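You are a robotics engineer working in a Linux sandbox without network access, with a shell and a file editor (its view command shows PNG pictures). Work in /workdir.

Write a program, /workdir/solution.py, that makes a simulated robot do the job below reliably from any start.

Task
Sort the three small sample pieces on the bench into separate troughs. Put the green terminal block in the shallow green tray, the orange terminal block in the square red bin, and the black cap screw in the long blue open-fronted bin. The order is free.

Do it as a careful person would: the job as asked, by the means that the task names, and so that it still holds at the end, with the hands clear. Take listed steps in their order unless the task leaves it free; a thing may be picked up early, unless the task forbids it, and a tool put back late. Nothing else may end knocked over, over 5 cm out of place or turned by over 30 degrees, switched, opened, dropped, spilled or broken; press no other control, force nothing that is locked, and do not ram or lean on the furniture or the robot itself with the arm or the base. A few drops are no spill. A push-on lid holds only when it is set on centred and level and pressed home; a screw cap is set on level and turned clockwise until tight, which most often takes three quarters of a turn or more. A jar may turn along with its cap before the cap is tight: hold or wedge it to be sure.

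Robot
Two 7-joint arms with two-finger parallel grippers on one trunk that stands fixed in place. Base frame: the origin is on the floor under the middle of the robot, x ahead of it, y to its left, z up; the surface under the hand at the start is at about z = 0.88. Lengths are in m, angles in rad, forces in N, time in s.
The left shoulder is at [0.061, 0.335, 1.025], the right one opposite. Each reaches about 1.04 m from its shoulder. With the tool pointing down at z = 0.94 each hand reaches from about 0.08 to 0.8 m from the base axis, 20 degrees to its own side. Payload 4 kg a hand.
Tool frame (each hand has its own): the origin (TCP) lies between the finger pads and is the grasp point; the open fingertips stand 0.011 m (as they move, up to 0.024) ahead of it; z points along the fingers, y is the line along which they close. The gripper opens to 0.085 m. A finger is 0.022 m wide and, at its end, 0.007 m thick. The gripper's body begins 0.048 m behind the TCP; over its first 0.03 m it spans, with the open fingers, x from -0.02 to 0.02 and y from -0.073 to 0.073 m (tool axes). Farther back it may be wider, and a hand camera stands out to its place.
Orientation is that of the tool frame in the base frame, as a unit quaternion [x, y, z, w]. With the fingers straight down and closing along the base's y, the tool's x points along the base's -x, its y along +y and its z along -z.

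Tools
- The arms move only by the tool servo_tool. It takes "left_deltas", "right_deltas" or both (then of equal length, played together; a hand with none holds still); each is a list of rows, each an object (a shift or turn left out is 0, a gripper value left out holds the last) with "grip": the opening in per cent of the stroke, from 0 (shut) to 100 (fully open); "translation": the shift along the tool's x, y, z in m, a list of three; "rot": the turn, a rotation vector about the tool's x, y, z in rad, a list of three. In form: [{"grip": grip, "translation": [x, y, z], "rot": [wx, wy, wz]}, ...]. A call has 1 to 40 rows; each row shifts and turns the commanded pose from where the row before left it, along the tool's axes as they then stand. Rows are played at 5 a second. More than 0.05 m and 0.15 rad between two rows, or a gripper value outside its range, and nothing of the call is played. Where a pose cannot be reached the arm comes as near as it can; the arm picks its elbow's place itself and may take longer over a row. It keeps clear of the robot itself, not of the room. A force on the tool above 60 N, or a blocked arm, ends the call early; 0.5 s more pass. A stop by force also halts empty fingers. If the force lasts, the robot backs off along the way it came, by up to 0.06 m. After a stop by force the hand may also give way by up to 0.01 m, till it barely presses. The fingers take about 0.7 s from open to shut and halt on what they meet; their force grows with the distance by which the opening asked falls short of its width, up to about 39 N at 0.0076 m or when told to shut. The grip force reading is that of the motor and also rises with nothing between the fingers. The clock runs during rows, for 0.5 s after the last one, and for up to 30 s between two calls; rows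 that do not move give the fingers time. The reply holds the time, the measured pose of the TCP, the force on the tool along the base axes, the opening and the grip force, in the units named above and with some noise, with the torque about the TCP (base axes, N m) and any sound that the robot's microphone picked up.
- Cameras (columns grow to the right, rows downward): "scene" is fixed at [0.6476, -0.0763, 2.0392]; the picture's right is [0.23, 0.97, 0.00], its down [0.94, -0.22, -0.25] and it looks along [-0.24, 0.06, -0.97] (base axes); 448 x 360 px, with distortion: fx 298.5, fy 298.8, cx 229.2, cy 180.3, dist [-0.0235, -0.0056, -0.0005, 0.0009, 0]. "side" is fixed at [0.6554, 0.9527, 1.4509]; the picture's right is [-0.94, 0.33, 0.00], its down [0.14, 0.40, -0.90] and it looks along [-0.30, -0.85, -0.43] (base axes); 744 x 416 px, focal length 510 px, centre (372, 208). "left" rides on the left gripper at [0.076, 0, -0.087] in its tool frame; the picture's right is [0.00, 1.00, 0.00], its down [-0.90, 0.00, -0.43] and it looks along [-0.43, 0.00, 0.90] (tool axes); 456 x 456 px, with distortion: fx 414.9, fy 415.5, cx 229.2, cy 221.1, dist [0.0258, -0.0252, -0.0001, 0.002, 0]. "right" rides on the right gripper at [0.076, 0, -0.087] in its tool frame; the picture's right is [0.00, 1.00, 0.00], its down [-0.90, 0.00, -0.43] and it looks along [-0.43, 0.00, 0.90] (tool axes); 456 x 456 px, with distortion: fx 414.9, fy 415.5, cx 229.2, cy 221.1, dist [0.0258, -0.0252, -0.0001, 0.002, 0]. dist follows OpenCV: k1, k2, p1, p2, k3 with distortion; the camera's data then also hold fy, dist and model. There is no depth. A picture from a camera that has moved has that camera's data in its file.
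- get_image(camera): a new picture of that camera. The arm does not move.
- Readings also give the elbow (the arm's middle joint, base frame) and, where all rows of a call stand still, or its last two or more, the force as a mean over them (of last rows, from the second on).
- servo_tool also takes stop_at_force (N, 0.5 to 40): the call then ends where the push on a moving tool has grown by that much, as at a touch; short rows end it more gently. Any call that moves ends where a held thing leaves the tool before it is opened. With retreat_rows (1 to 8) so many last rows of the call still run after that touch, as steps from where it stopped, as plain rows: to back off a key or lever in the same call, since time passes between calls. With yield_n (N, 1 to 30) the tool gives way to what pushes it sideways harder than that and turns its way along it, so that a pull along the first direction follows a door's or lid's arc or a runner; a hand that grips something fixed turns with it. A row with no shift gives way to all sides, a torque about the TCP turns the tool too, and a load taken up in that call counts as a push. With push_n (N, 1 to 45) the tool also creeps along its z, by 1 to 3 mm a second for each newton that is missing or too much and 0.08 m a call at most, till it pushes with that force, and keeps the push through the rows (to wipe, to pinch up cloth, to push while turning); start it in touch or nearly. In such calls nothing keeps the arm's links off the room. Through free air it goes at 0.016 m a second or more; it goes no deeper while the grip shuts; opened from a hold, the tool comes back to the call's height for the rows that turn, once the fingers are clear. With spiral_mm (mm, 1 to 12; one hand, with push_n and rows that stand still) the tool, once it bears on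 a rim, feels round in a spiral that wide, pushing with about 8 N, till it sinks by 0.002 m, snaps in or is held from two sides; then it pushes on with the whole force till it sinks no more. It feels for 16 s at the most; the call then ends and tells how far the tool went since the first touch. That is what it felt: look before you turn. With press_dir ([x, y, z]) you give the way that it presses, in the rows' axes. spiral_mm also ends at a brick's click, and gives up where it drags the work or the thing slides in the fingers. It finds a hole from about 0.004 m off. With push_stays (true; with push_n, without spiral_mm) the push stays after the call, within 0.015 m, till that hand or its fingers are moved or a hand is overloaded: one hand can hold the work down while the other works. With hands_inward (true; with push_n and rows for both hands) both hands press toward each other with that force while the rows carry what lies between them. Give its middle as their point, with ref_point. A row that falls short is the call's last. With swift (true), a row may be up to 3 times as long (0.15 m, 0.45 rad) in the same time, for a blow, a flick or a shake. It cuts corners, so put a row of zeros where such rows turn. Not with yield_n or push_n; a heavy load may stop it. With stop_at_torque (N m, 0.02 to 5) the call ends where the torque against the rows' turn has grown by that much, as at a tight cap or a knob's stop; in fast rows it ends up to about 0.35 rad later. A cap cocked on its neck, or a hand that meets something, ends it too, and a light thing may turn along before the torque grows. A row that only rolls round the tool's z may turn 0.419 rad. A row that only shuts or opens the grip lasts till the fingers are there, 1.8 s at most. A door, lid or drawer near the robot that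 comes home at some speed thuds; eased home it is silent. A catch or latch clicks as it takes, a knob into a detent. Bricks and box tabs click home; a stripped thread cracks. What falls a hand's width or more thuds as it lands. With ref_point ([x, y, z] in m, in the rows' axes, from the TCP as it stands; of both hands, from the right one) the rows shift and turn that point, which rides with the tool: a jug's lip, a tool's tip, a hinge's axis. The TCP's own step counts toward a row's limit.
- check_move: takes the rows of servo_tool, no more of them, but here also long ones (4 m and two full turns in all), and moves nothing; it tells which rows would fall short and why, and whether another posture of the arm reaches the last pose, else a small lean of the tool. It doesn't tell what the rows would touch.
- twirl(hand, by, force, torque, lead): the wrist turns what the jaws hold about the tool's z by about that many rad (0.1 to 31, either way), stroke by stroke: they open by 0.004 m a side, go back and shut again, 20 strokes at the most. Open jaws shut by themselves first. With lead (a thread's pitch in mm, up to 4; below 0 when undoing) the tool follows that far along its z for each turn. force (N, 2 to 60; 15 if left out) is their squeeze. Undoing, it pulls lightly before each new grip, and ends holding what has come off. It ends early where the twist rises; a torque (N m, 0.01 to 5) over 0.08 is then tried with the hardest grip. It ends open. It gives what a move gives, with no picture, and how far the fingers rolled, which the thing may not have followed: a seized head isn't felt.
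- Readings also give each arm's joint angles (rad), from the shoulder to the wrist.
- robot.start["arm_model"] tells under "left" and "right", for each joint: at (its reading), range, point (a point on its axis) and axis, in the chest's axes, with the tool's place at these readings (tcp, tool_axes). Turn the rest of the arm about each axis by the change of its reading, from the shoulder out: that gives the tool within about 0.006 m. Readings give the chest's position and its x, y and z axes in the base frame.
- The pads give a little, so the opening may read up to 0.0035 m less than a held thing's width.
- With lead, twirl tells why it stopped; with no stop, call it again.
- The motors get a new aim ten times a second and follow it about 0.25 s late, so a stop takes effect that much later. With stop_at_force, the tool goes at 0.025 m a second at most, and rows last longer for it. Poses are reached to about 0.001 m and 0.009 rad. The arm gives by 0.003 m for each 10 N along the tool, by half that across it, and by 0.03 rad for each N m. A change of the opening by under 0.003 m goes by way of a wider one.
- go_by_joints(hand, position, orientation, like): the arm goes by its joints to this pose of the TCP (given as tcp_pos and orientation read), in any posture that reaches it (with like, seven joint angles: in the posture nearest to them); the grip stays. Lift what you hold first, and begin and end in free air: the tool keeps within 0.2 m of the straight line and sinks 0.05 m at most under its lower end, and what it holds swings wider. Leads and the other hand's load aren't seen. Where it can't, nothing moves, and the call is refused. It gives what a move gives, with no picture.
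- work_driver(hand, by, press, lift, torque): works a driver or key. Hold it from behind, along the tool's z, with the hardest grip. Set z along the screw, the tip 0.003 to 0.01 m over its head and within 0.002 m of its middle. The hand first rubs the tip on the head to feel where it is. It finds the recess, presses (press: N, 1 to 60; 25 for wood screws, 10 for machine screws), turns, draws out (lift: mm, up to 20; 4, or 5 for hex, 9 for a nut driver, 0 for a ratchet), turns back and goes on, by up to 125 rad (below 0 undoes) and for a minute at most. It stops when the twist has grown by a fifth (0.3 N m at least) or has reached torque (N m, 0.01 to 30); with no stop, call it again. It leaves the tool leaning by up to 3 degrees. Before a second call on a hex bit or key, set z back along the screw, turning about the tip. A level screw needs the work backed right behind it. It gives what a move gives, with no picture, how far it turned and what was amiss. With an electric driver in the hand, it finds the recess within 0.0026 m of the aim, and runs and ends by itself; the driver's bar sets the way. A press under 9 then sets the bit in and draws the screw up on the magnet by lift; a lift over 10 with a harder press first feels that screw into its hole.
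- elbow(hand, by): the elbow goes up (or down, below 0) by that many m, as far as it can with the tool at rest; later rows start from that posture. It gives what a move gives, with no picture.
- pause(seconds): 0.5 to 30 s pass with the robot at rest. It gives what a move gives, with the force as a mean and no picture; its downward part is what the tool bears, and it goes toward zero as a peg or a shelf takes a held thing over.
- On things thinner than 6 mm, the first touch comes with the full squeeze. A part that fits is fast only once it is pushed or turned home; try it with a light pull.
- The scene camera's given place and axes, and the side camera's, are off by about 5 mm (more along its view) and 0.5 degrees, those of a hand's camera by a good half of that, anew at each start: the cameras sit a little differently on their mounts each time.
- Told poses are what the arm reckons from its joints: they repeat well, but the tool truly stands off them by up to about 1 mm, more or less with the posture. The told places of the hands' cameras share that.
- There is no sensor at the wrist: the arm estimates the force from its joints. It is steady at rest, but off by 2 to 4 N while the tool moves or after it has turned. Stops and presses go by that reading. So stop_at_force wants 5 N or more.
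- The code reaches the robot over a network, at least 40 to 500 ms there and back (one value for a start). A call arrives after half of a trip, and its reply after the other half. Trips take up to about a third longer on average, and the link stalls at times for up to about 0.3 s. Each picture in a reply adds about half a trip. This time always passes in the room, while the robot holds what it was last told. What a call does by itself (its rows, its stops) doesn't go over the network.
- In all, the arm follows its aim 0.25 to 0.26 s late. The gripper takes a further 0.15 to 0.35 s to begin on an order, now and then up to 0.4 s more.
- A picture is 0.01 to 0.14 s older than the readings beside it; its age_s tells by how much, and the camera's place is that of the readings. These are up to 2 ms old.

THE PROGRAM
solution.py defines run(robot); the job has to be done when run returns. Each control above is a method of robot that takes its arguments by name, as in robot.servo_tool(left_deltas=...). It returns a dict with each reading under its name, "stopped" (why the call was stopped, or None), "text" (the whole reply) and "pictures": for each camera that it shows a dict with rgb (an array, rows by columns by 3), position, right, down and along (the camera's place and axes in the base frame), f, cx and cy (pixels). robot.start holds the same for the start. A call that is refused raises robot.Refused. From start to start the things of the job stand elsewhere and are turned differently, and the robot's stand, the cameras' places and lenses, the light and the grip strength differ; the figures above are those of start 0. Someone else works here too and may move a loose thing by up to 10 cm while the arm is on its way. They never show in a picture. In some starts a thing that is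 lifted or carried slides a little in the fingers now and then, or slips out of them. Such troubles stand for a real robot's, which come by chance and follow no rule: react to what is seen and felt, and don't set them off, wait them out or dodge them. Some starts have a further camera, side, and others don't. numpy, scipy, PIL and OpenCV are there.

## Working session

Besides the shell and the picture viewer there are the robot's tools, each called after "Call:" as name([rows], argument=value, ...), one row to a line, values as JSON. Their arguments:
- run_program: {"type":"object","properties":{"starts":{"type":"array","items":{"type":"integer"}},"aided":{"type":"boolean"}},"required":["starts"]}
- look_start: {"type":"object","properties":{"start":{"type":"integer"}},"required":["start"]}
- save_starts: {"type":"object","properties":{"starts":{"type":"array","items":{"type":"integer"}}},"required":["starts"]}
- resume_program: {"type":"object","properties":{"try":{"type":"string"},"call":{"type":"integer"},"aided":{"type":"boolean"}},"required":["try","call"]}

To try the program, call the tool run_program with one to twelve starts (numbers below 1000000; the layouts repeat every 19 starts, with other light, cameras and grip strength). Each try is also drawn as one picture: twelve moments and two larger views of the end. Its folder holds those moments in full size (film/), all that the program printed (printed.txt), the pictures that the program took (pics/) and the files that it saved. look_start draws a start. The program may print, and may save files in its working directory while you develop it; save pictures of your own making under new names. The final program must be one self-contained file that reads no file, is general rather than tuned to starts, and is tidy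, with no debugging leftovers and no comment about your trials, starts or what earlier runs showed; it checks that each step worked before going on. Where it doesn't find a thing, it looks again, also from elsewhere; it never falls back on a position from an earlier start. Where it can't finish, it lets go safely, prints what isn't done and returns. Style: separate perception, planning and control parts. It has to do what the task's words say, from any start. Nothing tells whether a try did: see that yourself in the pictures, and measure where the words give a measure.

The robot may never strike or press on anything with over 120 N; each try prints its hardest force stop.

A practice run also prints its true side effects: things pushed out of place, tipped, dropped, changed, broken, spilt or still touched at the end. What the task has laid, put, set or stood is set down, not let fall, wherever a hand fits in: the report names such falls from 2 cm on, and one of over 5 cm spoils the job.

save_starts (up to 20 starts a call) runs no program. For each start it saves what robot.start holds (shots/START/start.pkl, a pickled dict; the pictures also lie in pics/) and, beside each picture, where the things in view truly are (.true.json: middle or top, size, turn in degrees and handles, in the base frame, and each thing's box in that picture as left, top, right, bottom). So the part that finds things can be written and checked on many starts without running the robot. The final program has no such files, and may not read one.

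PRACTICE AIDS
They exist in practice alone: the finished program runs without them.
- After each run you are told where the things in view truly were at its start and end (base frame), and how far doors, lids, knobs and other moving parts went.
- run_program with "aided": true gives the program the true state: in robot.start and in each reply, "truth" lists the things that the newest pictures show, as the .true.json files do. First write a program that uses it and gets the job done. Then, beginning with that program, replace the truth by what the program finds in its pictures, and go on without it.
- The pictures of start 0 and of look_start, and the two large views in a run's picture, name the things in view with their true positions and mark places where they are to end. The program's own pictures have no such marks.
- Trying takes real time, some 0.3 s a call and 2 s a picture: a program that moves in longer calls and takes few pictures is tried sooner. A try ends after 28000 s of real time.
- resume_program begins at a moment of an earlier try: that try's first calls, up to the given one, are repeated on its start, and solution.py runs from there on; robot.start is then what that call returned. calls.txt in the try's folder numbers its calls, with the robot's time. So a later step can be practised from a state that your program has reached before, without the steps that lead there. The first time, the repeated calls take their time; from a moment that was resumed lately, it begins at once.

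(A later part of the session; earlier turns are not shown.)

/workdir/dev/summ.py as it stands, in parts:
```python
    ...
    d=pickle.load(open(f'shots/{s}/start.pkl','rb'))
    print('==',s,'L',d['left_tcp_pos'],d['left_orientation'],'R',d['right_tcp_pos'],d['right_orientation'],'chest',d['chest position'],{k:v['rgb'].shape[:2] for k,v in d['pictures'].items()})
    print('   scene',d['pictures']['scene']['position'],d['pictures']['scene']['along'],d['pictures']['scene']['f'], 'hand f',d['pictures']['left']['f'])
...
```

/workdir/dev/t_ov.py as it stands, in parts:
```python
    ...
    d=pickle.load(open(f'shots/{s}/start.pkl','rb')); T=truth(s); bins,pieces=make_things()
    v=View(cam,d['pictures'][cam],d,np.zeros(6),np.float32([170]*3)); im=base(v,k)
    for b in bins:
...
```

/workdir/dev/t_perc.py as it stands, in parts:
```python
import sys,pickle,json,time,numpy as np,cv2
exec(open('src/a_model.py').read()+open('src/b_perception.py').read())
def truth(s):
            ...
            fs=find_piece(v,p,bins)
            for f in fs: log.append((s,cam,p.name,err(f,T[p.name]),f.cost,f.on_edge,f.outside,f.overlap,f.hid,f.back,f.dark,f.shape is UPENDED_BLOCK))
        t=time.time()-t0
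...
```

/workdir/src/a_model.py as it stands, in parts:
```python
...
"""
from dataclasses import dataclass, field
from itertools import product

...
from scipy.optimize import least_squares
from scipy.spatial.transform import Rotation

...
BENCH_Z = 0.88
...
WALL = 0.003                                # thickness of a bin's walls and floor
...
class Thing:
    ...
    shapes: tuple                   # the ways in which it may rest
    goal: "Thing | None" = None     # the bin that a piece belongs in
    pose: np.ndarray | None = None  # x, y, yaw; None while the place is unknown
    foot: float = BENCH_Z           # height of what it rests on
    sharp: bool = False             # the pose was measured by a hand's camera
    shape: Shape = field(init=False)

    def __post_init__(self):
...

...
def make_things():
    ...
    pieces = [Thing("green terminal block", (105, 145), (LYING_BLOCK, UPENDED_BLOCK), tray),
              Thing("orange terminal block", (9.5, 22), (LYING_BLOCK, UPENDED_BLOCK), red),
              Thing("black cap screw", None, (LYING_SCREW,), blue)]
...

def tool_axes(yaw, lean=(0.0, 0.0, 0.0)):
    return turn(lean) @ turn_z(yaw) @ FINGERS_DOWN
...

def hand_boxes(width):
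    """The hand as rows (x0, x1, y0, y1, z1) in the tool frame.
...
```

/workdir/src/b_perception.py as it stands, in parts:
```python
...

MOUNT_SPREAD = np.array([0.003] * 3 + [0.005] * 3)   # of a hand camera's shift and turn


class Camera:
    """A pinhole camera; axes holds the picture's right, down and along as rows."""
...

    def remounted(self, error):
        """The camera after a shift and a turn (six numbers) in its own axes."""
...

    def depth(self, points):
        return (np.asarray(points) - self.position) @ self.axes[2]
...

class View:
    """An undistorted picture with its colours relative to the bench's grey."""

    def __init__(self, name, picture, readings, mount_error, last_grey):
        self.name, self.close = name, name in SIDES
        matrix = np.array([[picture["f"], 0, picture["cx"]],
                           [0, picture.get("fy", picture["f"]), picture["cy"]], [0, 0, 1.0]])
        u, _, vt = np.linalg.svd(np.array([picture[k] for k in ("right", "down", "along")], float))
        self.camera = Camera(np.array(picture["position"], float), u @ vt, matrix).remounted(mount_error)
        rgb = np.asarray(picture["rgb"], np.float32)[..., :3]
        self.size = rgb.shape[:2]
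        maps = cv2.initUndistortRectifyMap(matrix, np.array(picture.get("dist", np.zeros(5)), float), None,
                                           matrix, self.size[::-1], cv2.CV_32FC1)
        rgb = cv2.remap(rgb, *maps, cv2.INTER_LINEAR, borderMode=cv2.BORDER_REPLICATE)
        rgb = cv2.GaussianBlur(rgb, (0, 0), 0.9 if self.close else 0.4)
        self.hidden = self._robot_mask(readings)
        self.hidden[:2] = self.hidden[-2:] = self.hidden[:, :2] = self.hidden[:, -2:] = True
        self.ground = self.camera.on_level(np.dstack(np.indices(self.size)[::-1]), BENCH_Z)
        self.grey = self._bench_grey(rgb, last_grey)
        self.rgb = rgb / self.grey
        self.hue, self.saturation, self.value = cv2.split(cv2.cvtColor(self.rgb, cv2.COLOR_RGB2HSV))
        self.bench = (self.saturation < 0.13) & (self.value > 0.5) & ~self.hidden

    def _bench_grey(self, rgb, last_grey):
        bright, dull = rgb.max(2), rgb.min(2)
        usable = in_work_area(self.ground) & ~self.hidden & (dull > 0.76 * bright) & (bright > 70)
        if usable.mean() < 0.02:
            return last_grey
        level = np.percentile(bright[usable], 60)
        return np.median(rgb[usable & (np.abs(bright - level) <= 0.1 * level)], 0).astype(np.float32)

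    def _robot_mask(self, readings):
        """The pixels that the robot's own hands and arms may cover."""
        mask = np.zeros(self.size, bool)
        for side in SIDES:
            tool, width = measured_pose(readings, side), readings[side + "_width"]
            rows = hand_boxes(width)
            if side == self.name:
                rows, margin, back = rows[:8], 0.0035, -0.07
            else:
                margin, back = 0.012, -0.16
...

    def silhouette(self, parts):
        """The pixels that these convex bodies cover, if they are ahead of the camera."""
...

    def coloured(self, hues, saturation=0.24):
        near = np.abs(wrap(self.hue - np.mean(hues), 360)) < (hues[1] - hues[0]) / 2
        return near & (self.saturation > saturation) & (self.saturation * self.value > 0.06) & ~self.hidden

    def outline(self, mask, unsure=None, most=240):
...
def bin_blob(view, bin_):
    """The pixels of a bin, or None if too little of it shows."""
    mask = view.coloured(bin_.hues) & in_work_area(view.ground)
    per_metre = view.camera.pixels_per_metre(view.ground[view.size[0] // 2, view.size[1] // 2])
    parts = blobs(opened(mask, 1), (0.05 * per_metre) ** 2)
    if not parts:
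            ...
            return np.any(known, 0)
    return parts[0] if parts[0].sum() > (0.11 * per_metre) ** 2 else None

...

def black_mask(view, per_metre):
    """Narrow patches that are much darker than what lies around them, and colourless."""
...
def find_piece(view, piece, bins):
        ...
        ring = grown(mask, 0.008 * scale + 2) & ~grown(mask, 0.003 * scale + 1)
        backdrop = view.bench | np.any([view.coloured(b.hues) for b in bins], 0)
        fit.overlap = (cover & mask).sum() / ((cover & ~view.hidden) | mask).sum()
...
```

View /workdir/view/a.png

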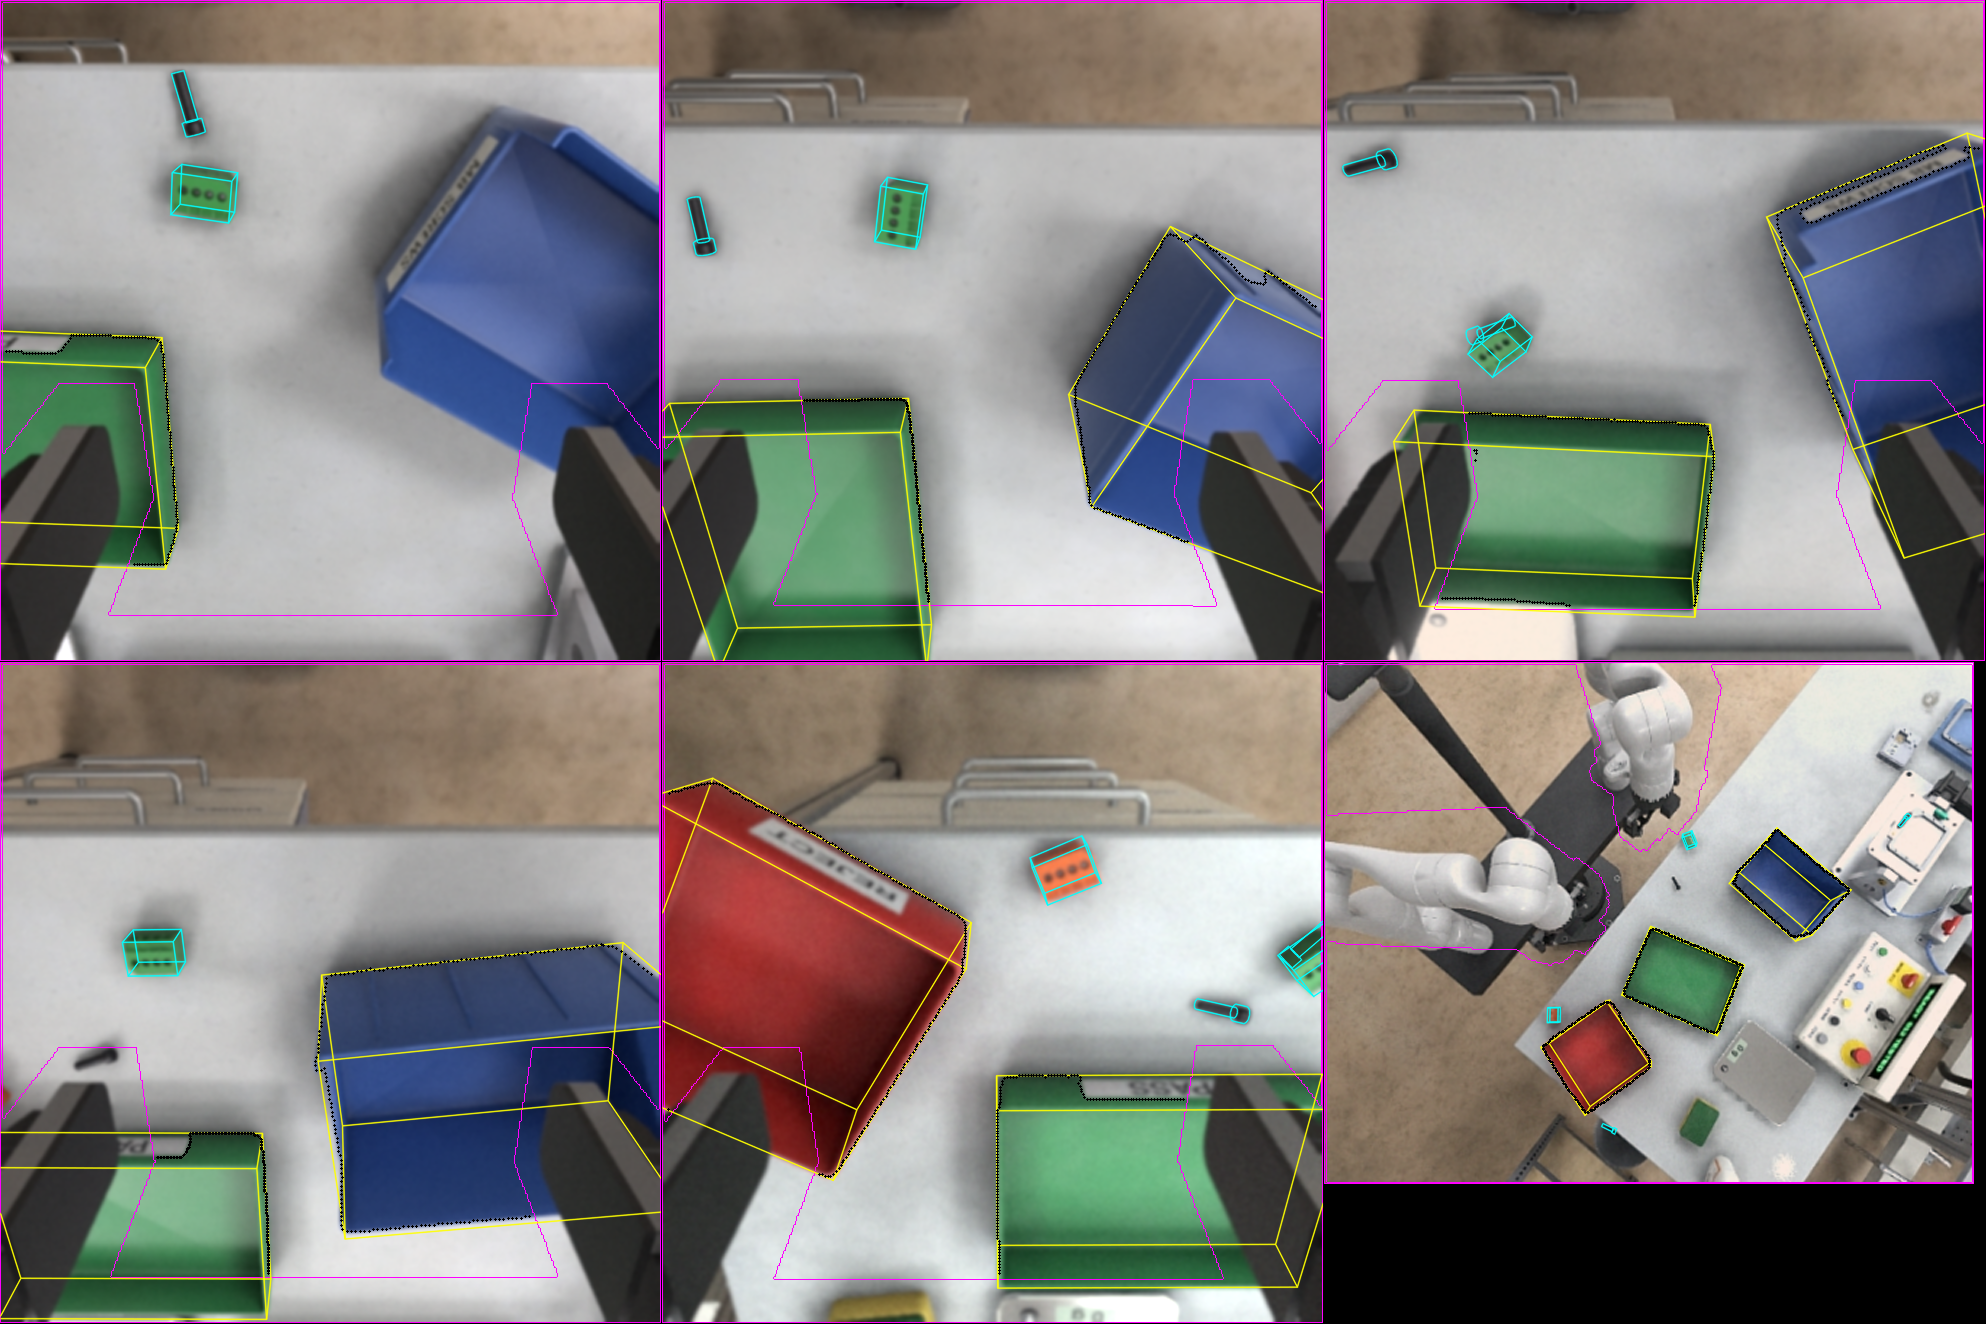

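```bash
cd /workdir; python3 - <<'E'
import re
a=open('src/a_model.py').read()
i=a.index('def hand_boxes')
a=a[:i]+'''def finger_boxes(width):
    """A finger and its links as rows (x0, x1, y0, y1, z0, z1) in the tool frame; mirror them in y."""
    pad, tip = width / 2, tip_reach(width)
    drive = 0.699 - finger_swing(width)
    corner = pad + 0.031
    knuckle = 0.0381 + 0.0315 * np.cos(drive) + 0.0041 * np.sin(drive)
    links = [(-0.0135, 0.0135, pad, max(corner, corner + (knuckle - corner) * share), tip - 0.107, tip - back)
             for share, back in ((0.25, 0.044), (0.5, 0.062), (0.75, 0.073), (1.0, 0.084))]
    return np.array([(-0.011, 0.011, pad, pad + 0.008, tip - 0.04, tip),
                     (-0.0135, 0.0135, pad, pad + 0.014, tip - 0.05, tip - 0.032),
                     (-0.020, 0.020, pad, pad + 0.021, tip - 0.10, tip - 0.038), *links])


BODY_BOXES = np.array([(-0.020, 0.020, 0.0, 0.040, -0.080, -0.048),     # palm
                       (-0.039, 0.039, 0.0, 0.044, -0.140, -0.078),     # housing
                       (-0.057, 0.000, 0.0, 0.018, -0.125, -0.080),     # box on the housing
                       (0.000, 0.100, 0.0, 0.016, -0.125, -0.079),      # camera on its stalk
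                       (-0.048, 0.085, 0.0, 0.048, -0.170, -0.138)])    # wrist


def hand_boxes(width):
    return np.vstack([finger_boxes(width), BODY_BOXES])


def held_box(width):
    """Room for a piece between the fingers, as a row like those of the hand."""
    tip = tip_reach(width)
    return np.array([(-0.024, 0.024, 0.0, width / 2 + 0.003, tip - 0.03, tip + 0.006)])


UPPER_ARM, FOREARM, WRIST_TO_TCP = 0.4208, 0.3143, 0.3095
'''
a=a.replace('''    sharp: bool = False             # the pose was measured by a hand's camera
''','''    sharp: bool = False             # the pose was measured by a hand's camera
    sorted: bool = False            # a piece that is known to lie in its bin
''')
open('src/a_model.py','w').write(a)

b=open('src/b_perception.py').read()
b=b.replace('''MOUNT_SPREAD = np.array([0.003] * 3 + [0.005] * 3)   # of a hand camera's shift and turn


''','')
b=b[:b.index('    def remounted')]+b[b.index('    def depth'):]
b=b[:b.index('class View:')]+'''class View:
    """An undistorted picture with its colours relative to the bench's grey.

    mount_shift corrects the camera's told place, last_grey stands in where no
    bench shows, and holder names the hand that holds a piece, if any.
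    """

    def __init__(self, name, picture, readings, mount_shift, last_grey, holder=None):
        self.name, self.close = name, name in SIDES
        matrix = np.array([[picture["f"], 0, picture["cx"]],
                           [0, picture.get("fy", picture["f"]), picture["cy"]], [0, 0, 1.0]])
        u, _, vt = np.linalg.svd(np.array([picture[k] for k in ("right", "down", "along")], float))
        self.camera = Camera(np.array(picture["position"], float) + mount_shift, u @ vt, matrix)
        rgb = np.asarray(picture["rgb"], np.float32)[..., :3]
        self.size = rgb.shape[:2]
        maps = cv2.initUndistortRectifyMap(matrix, np.array(picture.get("dist", np.zeros(5)), float), None,
                                           matrix, self.size[::-1], cv2.CV_32FC1)
        rgb = cv2.remap(rgb, *maps, cv2.INTER_LINEAR, borderMode=cv2.BORDER_REPLICATE)
        rgb = cv2.GaussianBlur(rgb, (0, 0), 0.9 if self.close else 0.4)
        self.ground = self.camera.on_level(np.dstack(np.indices(self.size)[::-1]), BENCH_Z)
        self.per_metre = self.camera.pixels_per_metre(self.ground[self.size[0] // 2, self.size[1] // 2])
        self.hidden, near_fingers = self._robot_masks(readings, holder)
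        self.grey = self._bench_grey(rgb, self.hidden | near_fingers, last_grey)
        self.rgb = rgb / self.grey
        self.hue, self.saturation, self.value = cv2.split(cv2.cvtColor(self.rgb, cv2.COLOR_RGB2HSV))
        for blob in blobs(near_fingers & (self.value < 0.62) & (self.saturation < 0.27), 200):
            if blob[-3:].any():
                self.hidden |= grown(blob, 2)
        self.hidden[:2] = self.hidden[-2:] = self.hidden[:, :2] = self.hidden[:, -2:] = True
        self.bench = (self.saturation < 0.13) & (self.value > 0.4) & ~self.hidden

    def _bench_grey(self, rgb, covered, last_grey):
        bright, dull = rgb.max(2), rgb.min(2)
        usable = in_work_area(self.ground) & ~covered & (dull > 0.76 * bright) & (bright > 70)
        if usable.mean() < 0.03:
            return last_grey
        level = np.percentile(bright[usable], 60)
        return np.median(rgb[usable & (np.abs(bright - level) <= 0.1 * level + 1)], 0).astype(np.float32)

    def _robot_masks(self, readings, holder):
        """The pixels behind the arms or a held piece, and those near this camera's own fingers."""
        covered, near_fingers = np.zeros(self.size, bool), np.zeros(self.size, bool)
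        for side in SIDES:
            tool, width = measured_pose(readings, side), readings[side + "_width"]
            if side == holder:
                covered |= self._boxes_mask(tool, held_box(width), 0.004)
            if side == self.name:
                near_fingers = self._boxes_mask(tool, finger_boxes(width), 0.007)
                continue
            joints = (tool.to_base((0, 0, -0.17)), tool.to_base((0, 0, -WRIST_TO_TCP)),
                      np.array(readings[side + "_elbow"]))
            cube = corners(*[(-0.048, 0.048)] * 3)
            covered |= self.silhouette([np.vstack([a + cube, b + cube]) for a, b in zip(joints, joints[1:])])
            covered |= self._boxes_mask(tool, hand_boxes(width), 0.008)
        return covered, near_fingers

    def _boxes_mask(self, tool, rows, margin):
        rows = rows + margin * np.array([-1, 1] * 3)
        return self.silhouette([tool.to_base(corners(row[:2], sign * row[2:4], row[4:]))
                                for row in rows for sign in (-1, 1)])

'''+b[b.index('    def silhouette'):]
b=b.replace('''    per_metre = view.camera.pixels_per_metre(view.ground[view.size[0] // 2, view.size[1] // 2])
    parts = blobs(opened(mask, 1), (0.05 * per_metre) ** 2)''','''    parts = blobs(opened(mask, 1), (0.05 * view.per_metre) ** 2)''').replace('(0.11 * per_metre)','(0.11 * view.per_metre)')
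b=b[:b.index('def black_mask')]+'''def black_mask(view):
    """Narrow patches that are much darker than what lies around them, and colourless."""
    around = cv2.morphologyEx(view.value, cv2.MORPH_CLOSE, disc(0.011 * view.per_metre + 1))
    dark = (view.value < (0.55 if view.close else 0.72) * around) & (around > 0.2)
    mask = np.zeros(view.size, bool)
    for blob in blobs(dark & (view.saturation < 0.42) & ~view.hidden, (0.007 * view.per_metre) ** 2):
        core = blob & (view.value <= np.median(view.value[blob]))
        mask |= blob & (np.median(view.saturation[core]) < 0.27)
    return mask


def piece_mask(view, piece, bins):
    """The pixels that may show the piece."""
    if piece.hues is None:
        return black_mask(view)
    mask = view.coloured(piece.hues, piece.saturation)
    for bin_ in bins:
        if bin_.pose is not None and bin_.hues[0] < piece.hues[1] and piece.hues[0] < bin_.hues[1]:
            # In a bin of its own colour the piece shows only by its yellower hue.
            cover = view.cover(bin_.shape, bin_.pose, bin_.foot)
            if (mask & cover).sum() > 50:
                smooth = cv2.GaussianBlur(view.rgb, (0, 0), 0.001 * view.per_metre + 0.3)
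                hue = cv2.cvtColor(smooth, cv2.COLOR_RGB2HSV)[..., 0]
                mask &= ~grown(cover, 0.003 * view.per_metre + 1) | (hue < np.median(hue[mask & cover]) - 5)
    mask = cv2.morphologyEx(mask.astype(np.uint8), cv2.MORPH_CLOSE, disc(0.002 * view.per_metre))
    return opened(mask, 0.003 * view.per_metre)


def find_piece(view, piece, bins):
    """The fits of all that looks like the piece in a view."""
    length, width, _ = piece.shapes[0].size
    least_area = 0.3 * length * width
    backdrop = view.bench | np.any([view.coloured(b.hues) for b in bins], 0)
    found = []
    for mask in blobs(piece_mask(view, piece, bins), 0.3 * least_area * view.per_metre ** 2):
        place = view.ground[mask].mean(0)
        scale = view.camera.pixels_per_metre(place)
        extent = max(cv2.minAreaRect(np.argwhere(mask).astype(np.float32))[1]) + 1
        if not (in_work_area(place) and mask.sum() > least_area * scale ** 2
                and 0.022 * scale < extent < 0.065 * scale + 3):
            continue
        ring = grown(mask, 0.012 * scale + 2) & ~grown(mask, 0.003 * scale + 1) & ~view.hidden
        points = view.outline(mask, most=100)
        if len(points) < 10 or backdrop[ring].sum() < 0.6 * ring.sum():
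            continue
        in_bin = any(b.pose is not None and b.covers(place) for b in bins)
        fit = best_fit(view, piece.shapes, mask, BENCH_Z + WALL * in_bin, points)
        cover = view.cover(fit.shape, fit.pose, fit.foot)
        overlap = (cover & mask).sum() / ((cover & ~view.hidden) | mask).sum()
        if overlap > (0.62 if view.close else 0.5) and fit.on_edge > 0.5 and view.hidden[cover].mean() < 0.3:
            found.append(fit)
    return found


def mount_shift(sightings):
    """The shift (tool x and y) that makes a hand camera's sightings of one piece agree, or None.

    Each sighting is (tool axes, seen place). An error in the camera's place turns
    with the hand, so looks with the hand turned all round tell it from the true place.
    """
    if len(sightings) < 3:
        return None
    system = np.vstack([np.hstack([np.eye(2), -axes[:2, :2]]) for axes, _ in sightings])
    seen = np.concatenate([place[:2] for _, place in sightings])
    solution = np.linalg.lstsq(system, seen, rcond=None)[0]
    agree = np.abs(system @ solution - seen).max() < 0.002 and np.linalg.norm(solution[2:]) < 0.015
    return np.array([*solution[2:], 0.0]) if agree else None
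'''
open('src/b_perception.py','w').write(b)
a=open('src/a_model.py').read()
a=a.replace('''    goal: "Thing | None" = None     # the bin that a piece belongs in
''','''    goal: "Thing | None" = None     # the bin that a piece belongs in
    saturation: float = 0.22        # the least that counts as its colour
''').replace('(LYING_BLOCK, UPENDED_BLOCK), red)','(LYING_BLOCK, UPENDED_BLOCK), red, 0.33)')
open('src/a_model.py','w').write(a)
b=open('src/b_perception.py').read()
b=b.replace('''    def coloured(self, hues, saturation=0.24):
        near = np.abs(wrap(self.hue - np.mean(hues), 360)) < (hues[1] - hues[0]) / 2
        return near & (self.saturation > saturation) & (self.saturation * self.value > 0.06) & ~self.hidden
''','''    def coloured(self, thing):
        """The pixels of this thing's colour."""
        near = np.abs(wrap(self.hue - np.mean(thing.hues), 360)) < (thing.hues[1] - thing.hues[0]) / 2
        strong = (self.saturation > thing.saturation) & (self.saturation * self.value > 0.05)
        return near & strong & ~self.hidden
''').replace('view.coloured(bin_.hues)','view.coloured(bin_)').replace('view.coloured(piece.hues, piece.saturation)','view.coloured(piece)').replace('view.coloured(b.hues)','view.coloured(b)')
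open('src/b_perception.py','w').write(b)
for f in('dev/t_perc.py','dev/t_ov.py'):
    t=open(f).read().replace('np.zeros(6)','np.zeros(3)').replace(',f.overlap,f.hid,f.back,f.dark',''); open(f,'w').write(t)
t=open('dev/t_perc.py').read().replace("            for f in fs: log","            if cam=='scene' and not any(np.hypot(*err(f,T[p.name])[:2])<30 for f in fs): print('miss',s,p.name,'hidden',v.hidden[v.cover(p.shape,T[p.name],.88)].mean().round(2))\n            for f in fs: log"); open('dev/t_perc.py','w').write(t)
E
cat > src/c_planning.py <<'E'


# =============================================================================
# Planning
# =============================================================================

LEAST_CLEARANCE = 0.0025    # between hand and wall, on the way down to a piece or into a bin
EASY_CLEARANCE = 0.016      # more than this earns nothing
TRAVEL_CLEARANCE = 0.025
ROLL_MARGIN = 0.35          # kept from the ends of the wrist's roll
KNUCKLE_LEVEL = 0.06        # behind the TCP, where the hand is widest
LIFT = 0.035                # of the fingertips over a support, before the hand travels
RELEASE_GAP = 0.004         # by which each finger opens to let go
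CAMERA_PLACE = np.array([0.076, 0.0, -0.087])


class Arm:
    """What one arm reaches with its elbow up."""

    def __init__(self, side, start):
        model = start["arm_model"][side]
        self.side = side
        self.shoulder = np.array(start["chest position"]) + (*model["point"][0][:2], model["point"][1][2])
        self.roll_sign = np.sign(np.dot(model["axis"][6], model["tool_axes"][2]))

    def bearing(self, position):
        return np.arctan2(*(position[:2] - self.shoulder[:2])[::-1])

    def roll(self, position, yaw):
        """The wrist's roll, from 0 to 2 pi between its two stops."""
        return (yaw - self.bearing(position)) % (2 * np.pi)

    def roll_room(self, position, yaw):
        return np.pi - abs(self.roll(position, yaw) - np.pi)

    def reaches(self, pose):
        line = pose.to_base((0, 0, -WRIST_TO_TCP)) - self.shoulder
        span, level = np.linalg.norm(line), np.linalg.norm(line[:2])
        if not 0.27 < span < 0.72 or level < 0.12:
            return False
        slope = np.arctan2(line[2], level) - np.arccos(
            (FOREARM ** 2 + span ** 2 - UPPER_ARM ** 2) / (2 * FOREARM * span))
        forearm = np.array([*(np.cos(slope) * line[:2] / level), np.sin(slope)])
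        return forearm @ pose.axes[:, 2] > np.cos(1.93)

    def leaning_to_reach(self, pose, most=0.7):
        """The pose, leant about the knuckles as little as puts it in reach; or None."""
        pivot = pose.to_base((0, 0, -KNUCKLE_LEVEL))
        hinge = turn_z(self.bearing(pivot)) @ (0.0, -1.0, 0.0)
        for angle in np.arange(0.0, most + 1e-6, 0.02):
            axes = turn(angle * hinge) @ pose.axes if angle else pose.axes
            leant = Pose(pivot + KNUCKLE_LEVEL * axes[:, 2], axes)
            if self.reaches(leant):
                return leant
        return None

    def parked(self):
        """Beside the shoulder and off the bench, clear of the other arm and the scene camera's view."""
        outward = np.sign(self.shoulder[1])
        position = self.shoulder + (0.19, 0.17 * outward, 0.15)
        return Pose(position, tool_axes(self.bearing(position) + outward * np.pi / 2))


def surface_points(thing):
    """Points on the sides of a piece, or on both faces of a bin's walls."""
    length, width, height = thing.shape.size
    loops = [(length / 2, width / 2)]
    if thing.goal is None:
        loops.append((length / 2 - max(WALL, thing.shape.ledge), width / 2 - WALL))
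    points = []
    for a, b in loops:
        heights = np.linspace(0, height, int(height / 0.015) + 2)[1:]
        points.append(corners(np.linspace(-a, a, int(a / 0.003) + 2), (-b, b), heights))
        points.append(corners((-a, a), np.linspace(-b, b, int(b / 0.003) + 2), heights))
    return thing.to_base(np.vstack(points))


class Obstacles:
    """The known things, as points that the hand has to clear."""

    def __init__(self, things):
        self.things = [thing for thing in things if thing.pose is not None]
        self.points = np.vstack([surface_points(thing) for thing in self.things] + [np.zeros((0, 3))])

    def clearance(self, pose, boxes):
        """The least distance from the hand's boxes to any obstacle; 0 where they overlap."""
        offsets = self.points - pose.position
        local = offsets[(np.einsum("ij,ij->i", offsets[:, :2], offsets[:, :2]) < 0.16 ** 2)
                        & (offsets[:, 2] > -0.08)] @ pose.axes
        if not len(local):
            return np.inf
        local[:, 1] = np.abs(local[:, 1])
        gaps = np.maximum(boxes[:, None, ::2] - local, local - boxes[:, None, 1::2]).clip(0)
        return np.sqrt(np.einsum("ijk,ijk->ij", gaps, gaps).min())

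    def top_near(self, xy, radius):
        near = np.linalg.norm(self.points[:, :2] - xy[:2], axis=1) < radius
        return self.points[near, 2].max(initial=BENCH_Z)

    def raised(self, pose, boxes):
        """The pose, lifted till the hand is free to travel."""
        while self.clearance(pose, boxes) < TRAVEL_CLEARANCE:
            pose = pose.shifted(0.01 * UP)
        return pose


@dataclass
class Descent:
    """A way straight down, from free air to where the fingers shut or open."""
    arm: Arm
    path: list
    opening: float
    clearance: float
    cost: float
    hold: Hold | None = None
    piece_yaw: float = 0.0      # the piece's yaw less the tool's, at a grasp


def plan_descent(arm, bottom, opening, obstacles, most_lean):
    """The way down to a pose, or None where it is out of reach or too narrow."""
    room = arm.roll_room(bottom.position, bottom.yaw)
    lowest = arm.leaning_to_reach(bottom, most_lean) if room > ROLL_MARGIN else None
    boxes = hand_boxes(opening)
    if lowest is None or obstacles.clearance(lowest, boxes) < LEAST_CLEARANCE:
        return None
    top = obstacles.raised(bottom.shifted(LIFT * UP), np.vstack([boxes, held_box(opening)]))
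    height = top.position[2] - bottom.position[2]
    path = [arm.leaning_to_reach(bottom.shifted(rise * UP))
            for rise in np.linspace(height, 0, int(height / 0.012) + 2)]
    if any(pose is None for pose in path):
        return None
    clearance = min(obstacles.clearance(pose, boxes) for pose in path)
    if clearance < LEAST_CLEARANCE:
        return None
    cost = (2.5 * max(0.0, 1 - clearance / EASY_CLEARANCE) ** 2 + 3 * np.linalg.norm(lowest.lean)
            + np.linalg.norm(path[0].lean) + max(0.0, 0.8 - room))
    return Descent(arm, path, opening, clearance, cost)


def tips_at(xy, height, axes, width):
    """The pose with the pads' ends over xy and their lowest corner at this height."""
    tip = tip_reach(width)
    lowest = (corners((-0.011, 0.011), (-width / 2 - 0.007, width / 2 + 0.007), (tip,)) @ axes.T)[:, 2].min()
    return Pose(np.array([*(xy[:2] - (tip - 0.006) * axes[:2, 2]), height - lowest]), axes)


def plan_grasp(arm, piece, hold, obstacles, hand_yaw):
    """The cheapest way for an arm to take a piece by this hold, or None."""
    spot = piece.to_base((hold.along, 0.0, 0.0))
    thin = piece.shape.size[2] < 0.02
    tilts = [(0.0, 0.0)] + [(sign * roll, sign * pitch) for sign in (-1, 1) for roll, pitch in (
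        ((0.1, 0.0), (0.0, 0.15)) if thin else ((0.12, 0.0), (0.24, 0.0), (0.0, 0.17), (0.0, 0.35)))]
    options = sorted((0.1 * (0.010 - gap) / 0.003 + 3 * np.hypot(*tilt), gap, tilt, flip)
                     for gap in (0.010, 0.007, 0.004) for tilt in tilts for flip in (0.0, np.pi))
    best = None
    for least_cost, gap, tilt, flip in options:
        if best is not None and hold.cost + least_cost >= best.cost:
            break
        yaw, opening = piece.pose[2] + hold.yaw + flip, hold.width + 2 * gap
        bottom = tips_at(spot, piece.foot + hold.tip_height, tool_axes(yaw) @ turn((*tilt, 0.0)), opening)
        grasp = plan_descent(arm, bottom, opening, obstacles, 0.04 if thin else 0.16)
        if grasp is None:
            continue
        camera = bottom.to_base(CAMERA_PLACE)
        grasp.cost += (hold.cost + 0.1 * (0.010 - gap) / 0.003 + 0.08 * abs(wrap(yaw - hand_yaw))
                       + 3 * (obstacles.top_near((camera + spot) / 2, 0.03) - BENCH_Z))
        grasp.hold, grasp.piece_yaw = hold, piece.pose[2] - yaw
        if best is None or grasp.cost < best.cost:
            best = grasp
    return best


def plan_release(arm, hold, bin_, obstacles, hand_roll):
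    """The cheapest way for an arm to set a piece down in a bin, or None."""
    opening = hold.width + 2 * RELEASE_GAP
    options = []
    for x, y, quarter in product(np.linspace(-0.075, 0.075, 7), np.linspace(-0.04, 0.04, 5), range(4)):
        spot, yaw = bin_.to_base((x, y, 0.0)), bin_.pose[2] + quarter * np.pi / 2
        if bin_.covers(spot, -0.045):
            options.append((4 * np.hypot(x, y) + 0.08 * abs(arm.roll(spot, yaw) - hand_roll), x, y, yaw))
    best = None
    for least_cost, x, y, yaw in sorted(options):
        if best is not None and least_cost >= best.cost:
            break
        bottom = tips_at(bin_.to_base((x, y, 0.0)), bin_.foot + WALL + hold.tip_height, tool_axes(yaw), opening)
        release = plan_descent(arm, bottom, opening, obstacles, 0.3)
        if release is not None:
            release.cost += least_cost
            if best is None or release.cost < best.cost:
                best = release
    return best


def plan_direct(arms, piece, obstacles, hand_yaws):
    """(cost, grasp) of the cheapest grasp after which the same arm reaches the piece's bin, or None."""
    plans = []
    for arm, hold in product(arms, piece.shape.holds):
        grasp = plan_grasp(arm, piece, hold, obstacles, hand_yaws[arm.side])
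        if grasp is not None and (not plans or grasp.cost < min(cost for cost, _ in plans)):
            bottom = grasp.path[-1]
            release = plan_release(arm, hold, piece.goal, obstacles, arm.roll(bottom.position, bottom.yaw))
            if release is not None:
                plans.append((grasp.cost + release.cost, grasp))
    return min(plans, key=lambda plan: plan[0], default=None)


def plan_any_grasp(arms, piece, obstacles, hand_yaws):
    """The cheapest grasp of a piece, wherever it may be taken to; or None."""
    grasps = [plan_grasp(arm, piece, hold, obstacles, hand_yaws[arm.side])
              for arm, hold in product(arms, piece.shape.holds)]
    return min((g for g in grasps if g is not None), key=lambda g: g.cost, default=None)


def plan_relay(arms, piece, grasp, obstacles, overview):
    """A way to set a piece down on free bench from where an arm can take it to its bin, or None."""
    middle = (piece.pose[:2] + (0.45, piece.goal.pose[1] / 3)) / 2
    spots = sorted(product(np.arange(0.33, 0.63, 0.02), np.arange(-0.36, 0.40, 0.02)),
                   key=lambda spot: np.linalg.norm(spot - middle))
    free = (np.array(spot) for spot in spots if overview.free_bench(spot, 0.05)
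            and obstacles.top_near(np.array(spot), 0.055) == BENCH_Z)
    opening = grasp.hold.width + 2 * RELEASE_GAP
    best = None
    for spot in islice(free, 0, 120, 3):
        for by in (0.0, 0.8, -0.8, 1.6, -1.6):
            yaw = grasp.path[-1].yaw + by
            bottom = tips_at(spot, BENCH_Z + grasp.hold.tip_height, tool_axes(yaw), opening)
            release = plan_descent(grasp.arm, bottom, opening, obstacles, 0.04)
            if release is None:
                continue
            moved = replace(piece, pose=np.array([*spot, yaw + grasp.piece_yaw]), foot=BENCH_Z)
            onward = plan_direct(arms, moved, obstacles, dict.fromkeys(SIDES, yaw))
            if onward is None:
                continue
            release.cost += onward[1].cost
            if release.cost < 0.5:
                return release
            if best is None or release.cost < best.cost:
                best = release
    return best


def plan_look(arm, target, yaw, rise, width, obstacles):
    """A pose in free air, with the fingertips so far above a target, whose camera shows it; or None."""
    boxes = np.vstack([hand_boxes(width), held_box(width)])
    pose = obstacles.raised(Pose(np.asarray(target) + (rise + tip_reach(width)) * UP, tool_axes(yaw)), boxes)
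    height = pose.position[2] - target[2]
    hinge = turn_z(arm.bearing(target)) @ (0.0, -1.0, 0.0)
    for angle in np.arange(0.0, 0.75, 0.04):
        axes = turn(angle * hinge) @ pose.axes
        leant = obstacles.raised(Pose(target - axes[:, 2] * height / np.cos(angle), axes), boxes)
        if arm.reaches(leant) and arm.roll_room(leant.position, yaw) > ROLL_MARGIN / 2:
            return leant
    return None


def plan_route(arm, start, start_roll, goal, width, obstacles):
    """Poses from one place in free air to another, over all that stands between; or None.

    The hand climbs to clear the bins near its way too, since these may be moved meanwhile.
    """
    boxes = np.vstack([hand_boxes(width), held_box(width)])
    goal_roll = arm.roll(goal.position, goal.yaw)
    length = np.linalg.norm((goal.position - start.position)[:2])
    shares = np.linspace(0, 1, int(max(length / 0.015, abs(goal_roll - start_roll) / 0.15)) + 2)
    along = shares * length
    places = start.position + shares[:, None] * (goal.position - start.position)
    axes = [tool_axes(arm.bearing(place) + start_roll + share * (goal_roll - start_roll),
                      start.lean + share * (goal.lean - start.lean)) for place, share in zip(places, shares)]
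    cruise = max(start.position[2], goal.position[2], tip_reach(width) + TRAVEL_CLEARANCE
                 + max(obstacles.top_near(place, 0.18) for place in places))
    places[:, 2] = np.minimum(cruise, np.minimum(start.position[2] + along, goal.position[2] + length - along))
    needed = np.array([obstacles.raised(Pose(place, a), boxes).position[2] for place, a in zip(places, axes)])
    apart = np.abs(along - along[:, None]) + 0.05 * abs(goal_roll - start_roll) * np.abs(shares - shares[:, None])
    places[:, 2] = (needed - apart).max(1)
    route = [arm.leaning_to_reach(Pose(place, a)) for place, a in zip(places, axes)]
    return None if any(pose is None for pose in route) else route + [goal]
E
sed -i 's/^from dataclasses import dataclass, field/from dataclasses import dataclass, field, replace/; s/^from itertools import product/from itertools import islice, product/' src/a_model.py
cat > src/d_control.py <<'E'


# =============================================================================
# Control
# =============================================================================

MOST_ROWS = 40
TRAVEL_STEP, TURN_STEP = 0.036, 0.14    # per row
NARROW_STEP, TOUCH_STEP = 0.005, 0.002
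TOUCH_FORCE = 6.5


class Setback(Exception):
    """A step didn't work out; the job recovers and tries again."""


def resampled(poses, step):
    """One pose per row along a path, starting and ending gently."""
    positions = np.array([pose.position for pose in poses])
    rotations = Rotation.from_matrix([pose.axes for pose in poses])
    rows = np.maximum(np.linalg.norm(np.diff(positions, axis=0), axis=1) / step,
                      (rotations[1:] * rotations[:-1].inv()).magnitude() / TURN_STEP)
    marks = np.concatenate([[0.0], np.cumsum(rows + 1e-6)])
    count = int(np.ceil(marks[-1])) + 1
    pace = np.minimum(1.0, np.minimum(np.arange(count) + 1, count - np.arange(count)) / 2)
    times = np.minimum(np.cumsum(pace) / pace.sum(), 1.0) * marks[-1]
    places = np.column_stack([np.interp(times, marks, column) for column in positions.T])
    return [Pose(*pair) for pair in zip(places, Slerp(marks, rotations)(times).as_matrix())]


class Link:
    """The robot, with its latest readings."""

    def __init__(self, robot):
        self.robot, self.readings = robot, robot.start

    def servo(self, **arguments):
        """Plays rows; returns why the call was stopped, or None."""
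        reply = self._call(self.robot.servo_tool, **arguments)
        self.readings = reply
        return reply["stopped"]

    def picture(self, camera):
        return self._call(self.robot.get_image, camera=camera)["pictures"][camera]

    def _call(self, control, **arguments):
        try:
            return control(**arguments)
        except self.robot.Refused as refusal:
            raise Setback(f"the robot refused a call: {refusal}") from refusal


class Hand:
    """One arm's moves and grip. It keeps the commanded pose, since rows build on that."""

    def __init__(self, link, arm):
        self.link, self.arm, self.side = link, arm, arm.side
        self.commanded = self.pose
        self.way_up = []    # poses back to free air, while the hand is down among the things

    @property
    def pose(self):
        return measured_pose(self.link.readings, self.side)

    @property
    def width(self):
        return self.link.readings[self.side + "_width"]

    @property
    def roll(self):
        """The wrist's roll as Arm.roll counts it; the joint's reading tells at which stop it is."""
        by_joint = np.pi - self.arm.roll_sign * self.link.readings[self.side + "_joint angles"][6]
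        return by_joint + wrap(self.arm.roll(self.commanded.position, self.commanded.yaw) - by_joint)

    def holds(self, hold):
        return hold.width - 0.0055 < self.width < hold.width + 0.007

    def follow(self, poses, step, opening=None, guarded=False):
        """Moves through the poses; returns why it was stopped on the way, or None."""
        targets = resampled([self.commanded, *poses], step)
        for first in range(0, len(targets), MOST_ROWS):
            rows = []
            for target in targets[first:first + MOST_ROWS]:
                axes = self.commanded.axes
                rows.append({"translation": (axes.T @ (target.position - self.commanded.position)).tolist(),
                             "rot": Rotation.from_matrix(axes.T @ target.axes).as_rotvec().tolist()})
                self.commanded = target
            if opening is not None:
                rows[0]["grip"] = 100 * min(opening / STROKE, 1.0)
            guard = {"stop_at_force": TOUCH_FORCE} if guarded else {}
            stopped = self.link.servo(**{self.side + "_deltas": rows}, **guard)
            if stopped or not self._is_at(self.commanded):
                self.commanded = self.pose
                return stopped or "the arm fell short"
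        return None

    def _is_at(self, pose):
        askew = Rotation.from_matrix(self.pose.axes.T @ pose.axes).magnitude()
        return np.linalg.norm(self.pose.position - pose.position) < 0.006 and askew < 0.04

    def grip(self, opening):
        self.link.servo(**{self.side + "_deltas": [{"grip": 100 * min(opening / STROKE, 1.0)}]})

    def descend(self, path, beyond):
        """Goes down a path and so far beyond, or till it touches; returns its height over the path's end."""
        end = path[-1]
        self.way_up = path[::-1]
        near = end.position[2] + 0.008
        narrow = [pose for pose in path if pose.position[2] > near] + [end.shifted(0.008 * UP)]
        if not self.follow(narrow, NARROW_STEP, guarded=True):
            self.follow([end.shifted(-beyond * UP)], TOUCH_STEP, guarded=True)
        return self.pose.position[2] - end.position[2]

    def ascend(self):
        """Goes back up the way it came down; returns why it was stopped, or None."""
        above = [pose for pose in self.way_up if pose.position[2] > self.pose.position[2] + 0.003]
        stopped = self.follow(above, 2.5 * NARROW_STEP) if above else None
        if not stopped:
            self.way_up = []
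        return stopped
E
sed -i 's/^from scipy.spatial.transform import Rotation/from scipy.spatial.transform import Rotation, Slerp/' src/a_model.py
export OMP_NUM_THREADS=1; (python3 dev/t_perc.py 0 28 & python3 dev/t_perc.py 28 57; wait); python3 dev/t_rep.py | grep -v -E "^     (min|med|max)"
cat > dev/t_plan.py <<'E'
import sys; sys.path.insert(0,'dev')
from t_perc import *
exec(open('src/c_planning.py').read())
np.set_printoptions(precision=3,suppress=True)
for s in range(19):
    d=pickle.load(open(f'shots/{s}/start.pkl','rb')); T=truth(s); bins,pieces=make_things()
    for t in bins+pieces: t.pose=T[t.name]
    arms=[Arm(x,d) for x in SIDES]; out=[]; t0=time.time()
    for p in pieces:
        ob=Obstacles([t for t in bins+pieces if t is not p]); y=dict.fromkeys(SIDES,0.)
        pl=plan_direct(arms,p,ob,y)
        if pl:
            g=pl[1]; r=plan_release(g.arm,g.hold,p.goal,ob,3.)
            out.append(f"{p.name[:2]} {g.arm.side[0]} w{g.hold.width*1e3:.0f}/{g.opening*1e3:.0f} c{min(g.clearance,.099)*1e3:.0f} l{np.linalg.norm(g.path[-1].lean):.2f} ${g.cost:.1f} > c{r.clearance*1e3:.0f} l{np.linalg.norm(r.path[-1].lean):.2f} ${r.cost:.1f}")
        else:
            g=plan_any_grasp(arms,p,ob,y)
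            r=g and plan_relay(arms,p,g,ob,View('scene',d['pictures']['scene'],d,np.zeros(3),None))
            out.append(f"{p.name[:2]} RELAY {g and (g.arm.side,g.hold.width,round(g.clearance,3))} {r and r.path[-1].position}")
    print(s,' | '.join(out),'%.1fs'%(time.time()-t0))
E
python3 dev/t_plan.py
```

```text
miss 0 green terminal block hidden 0.0
miss 7 green terminal block hidden 0.0
time 0.18431687355041504
miss 30 black cap screw hidden 0.0
time 0.17928314208984375
hand black cap screw 78 mean [-0.9  -0.76  0.3 ] sd [2.53 2.57 0.6 ] max [7.07 9.46 1.8 ] wrong 6
       X 5 right [433. -25.   2.] [0.45 0.96 0.   0.  ]
       X 19 left [ 456. -176. -118.] [1.22 0.82 0.11 0.  ]
       X 24 right [441. -19. 159.] [0.23 0.97 0.   0.  ]
       X 28 right [387. 135.  69.] [1.94 0.68 0.26 0.  ]
       X 48 left [514.  -8. 126.] [0.51 0.95 0.   0.  ]
hand blue bin 45 mean [4.22 3.53 0.23] sd [4.56 3.25 0.87] max [24.54 15.89  3.7 ] wrong 0
hand green terminal block 84 mean [-0.36 -0.7   1.42] sd [2.69 2.63 3.66] max [ 6.7   8.4  10.09] wrong 1
       X 44 right [165. -81.   9.] [0.5  0.95 0.03 0.  ]
hand green tray 108 mean [ 1.54 -0.1   0.02] sd [3.88 3.5  0.59] max [15.19 12.79  3.03] wrong 1
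       X 40 right [-39. -39.  90.] [0.6  0.74 0.  ]
hand orange terminal block 66 mean [-0.58  0.05  0.64] sd [2.73 2.38 1.8 ] max [7.52 5.19 7.73] wrong 0
hand red bin 57 mean [ 0.07 -0.66 -0.04] sd [3.1  2.52 0.43] max [12.87  6.73  1.08] wrong 0
scene black cap screw 56 mean [-0.18 -2.83 -3.1 ] sd [ 7.09  6.75 23.62] max [ 18.56  18.27 177.72] wrong 32
       X 1 scene [ 194. -424.  105.] [0.24 1.   0.   0.  ]
       X 2 scene [448. 807.  50.] [0.89 0.93 0.   0.  ]
       X 3 scene [403. 738.  85.] [0.67 1.   0.   0.  ]
       X 6 scene [ 375.  683. -178.] [0.39 1.   0.   0.  ]
       X 7 scene [384. -42.   1.] [0.68 0.96 0.   0.  ]
scene blue bin 57 mean [-0.03 -0.48 -0.03] sd [6.41 7.59 0.89] max [13.73 20.29  5.11] wrong 0
scene green terminal block 55 mean [-0.22 -3.07 -1.26] sd [6.4  6.81 9.05] max [18.01 19.87 36.37] wrong 0
scene green tray 57 mean [-0.29 -2.88  0.05] sd [6.46 6.61 0.41] max [15.71 14.68  0.97] wrong 0
scene orange terminal block 57 mean [-0.28 -2.93 -1.17] sd [6.85 6.6  3.77] max [18.33 13.96 11.9 ] wrong 0
scene red bin 57 mean [ 0.06 -2.95 -0.01] sd [6.59 6.93 0.5 ] max [18.43 14.52  1.44] wrong 0
0 gr r w37/57 c25 l0.00 $0.5 > c63 l0.00 $0.0 | or r w37/57 c20 l0.00 $0.5 > c26 l0.00 $0.0 | bl l w8/28 c24 l0.00 $0.1 > c6 l0.00 $1.1 0.8s
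1 gr r w27/47 c48 l0.00 $0.1 > c65 l0.00 $0.1 | or r w27/47 c30 l0.00 $0.1 > c27 l0.00 $0.0 | bl l w8/16 c11 l0.00 $0.6 > c6 l0.00 $1.1 0.5s
2 gr l w27/47 c20 l0.00 $0.1 > c65 l0.00 $0.1 | or r w27/47 c26 l0.00 $0.2 > c27 l0.00 $0.0 | bl l w8/28 c19 l0.00 $0.1 > c6 l0.00 $1.1 0.3s
3 gr r w27/47 c79 l0.00 $0.0 > c39 l0.00 $0.0 | or r w27/35 c13 l0.12 $1.1 > c27 l0.00 $0.0 | bl l w8/28 c72 l0.00 $0.0 > c6 l0.00 $1.1 0.6s
4 gr l w27/47 c29 l0.00 $0.0 > c39 l0.00 $0.1 | or r w27/47 c38 l0.00 $0.2 > c27 l0.00 $0.0 | bl l w8/28 c99 l0.00 $0.1 > c6 l0.00 $1.1 0.3s
5 gr l w27/47 c19 l0.00 $0.2 > c65 l0.00 $0.0 | or r w27/47 c47 l0.00 $0.2 > c27 l0.00 $0.0 | bl l w8/28 c99 l0.00 $0.1 > c6 l0.00 $1.0 0.3s
6 gr r w27/47 c79 l0.00 $0.0 > c39 l0.00 $0.0 | or r w27/47 c25 l0.00 $0.2 > c27 l0.00 $0.0 | bl l w8/28 c6 l0.10 $1.4 > c6 l0.00 $1.2 0.3s
7 gr r w27/47 c99 l0.00 $0.1 > c39 l0.00 $0.0 | or r w27/41 c14 l0.00 $0.3 > c27 l0.00 $0.0 | bl l w8/28 c17 l0.00 $0.1 > c6 l0.00 $1.1 0.7s
8 gr l w27/47 c23 l0.00 $0.1 > c65 l0.00 $0.1 | or r w27/47 c96 l0.00 $0.1 > c27 l0.00 $0.0 | bl l w37/57 c9 l0.10 $2.5 > c3 l0.00 $1.8 0.4s
9 gr r w27/47 c45 l0.00 $0.1 > c65 l0.00 $0.0 | or r w27/47 c23 l0.00 $0.0 > c27 l0.00 $0.0 | bl l w8/28 c41 l0.00 $0.0 > c6 l0.00 $1.1 0.3s
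10 gr r w27/47 c99 l0.02 $0.2 > c39 l0.00 $0.0 | or r w27/47 c29 l0.00 $0.1 > c27 l0.00 $0.0 | bl l w8/28 c86 l0.00 $0.1 > c6 l0.00 $1.1 0.2s
11 gr r w27/47 c23 l0.00 $0.1 > c32 l0.00 $0.2 | or r w27/35 c12 l0.24 $1.4 > c27 l0.00 $0.0 | bl l w8/28 c23 l0.00 $0.2 > c6 l0.00 $1.1 0.8s
12 gr l w27/47 c24 l0.00 $0.1 > c65 l0.00 $0.1 | or r w27/41 c11 l0.17 $1.5 > c27 l0.00 $0.0 | bl l w8/28 c68 l0.00 $0.2 > c6 l0.00 $1.0 0.5s
13 gr r w27/47 c37 l0.00 $0.1 > c65 l0.00 $0.0 | or r w27/47 c81 l0.00 $0.2 > c27 l0.00 $0.1 | bl l w8/16 c5 l0.10 $1.9 > c6 l0.00 $1.1 0.8s
14 gr r w27/47 c69 l0.00 $0.0 > c39 l0.00 $0.0 | or r w27/35 c9 l0.12 $1.2 > c27 l0.00 $0.0 | bl l w8/28 c60 l0.00 $0.2 > c6 l0.00 $1.0 0.4s
15 gr l w27/47 c19 l0.00 $0.2 > c39 l0.00 $0.0 | or r w27/35 c10 l0.24 $1.7 > c27 l0.00 $0.0 | bl l w8/28 c52 l0.00 $0.1 > c6 l0.00 $1.0 1.1s
16 gr r w27/47 c99 l0.00 $0.1 > c52 l0.00 $0.2 | or r w27/47 c12 l0.12 $0.7 > c27 l0.00 $0.0 | bl l w8/28 c25 l0.00 $0.0 > c6 l0.00 $1.1 0.4s
17 gr r w27/47 c99 l0.00 $0.2 > c39 l0.00 $0.1 | or r w27/47 c99 l0.00 $0.1 > c27 l0.00 $0.0 | bl l w8/28 c43 l0.00 $0.1 > c6 l0.00 $1.0 0.7s
18 gr l w27/47 c29 l0.00 $0.0 > c39 l0.00 $0.1 | or r w27/47 c53 l0.00 $0.1 > c27 l0.00 $0.0 | bl l w8/28 c37 l0.00 $0.2 > c6 l0.00 $1.0 0.5s
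```

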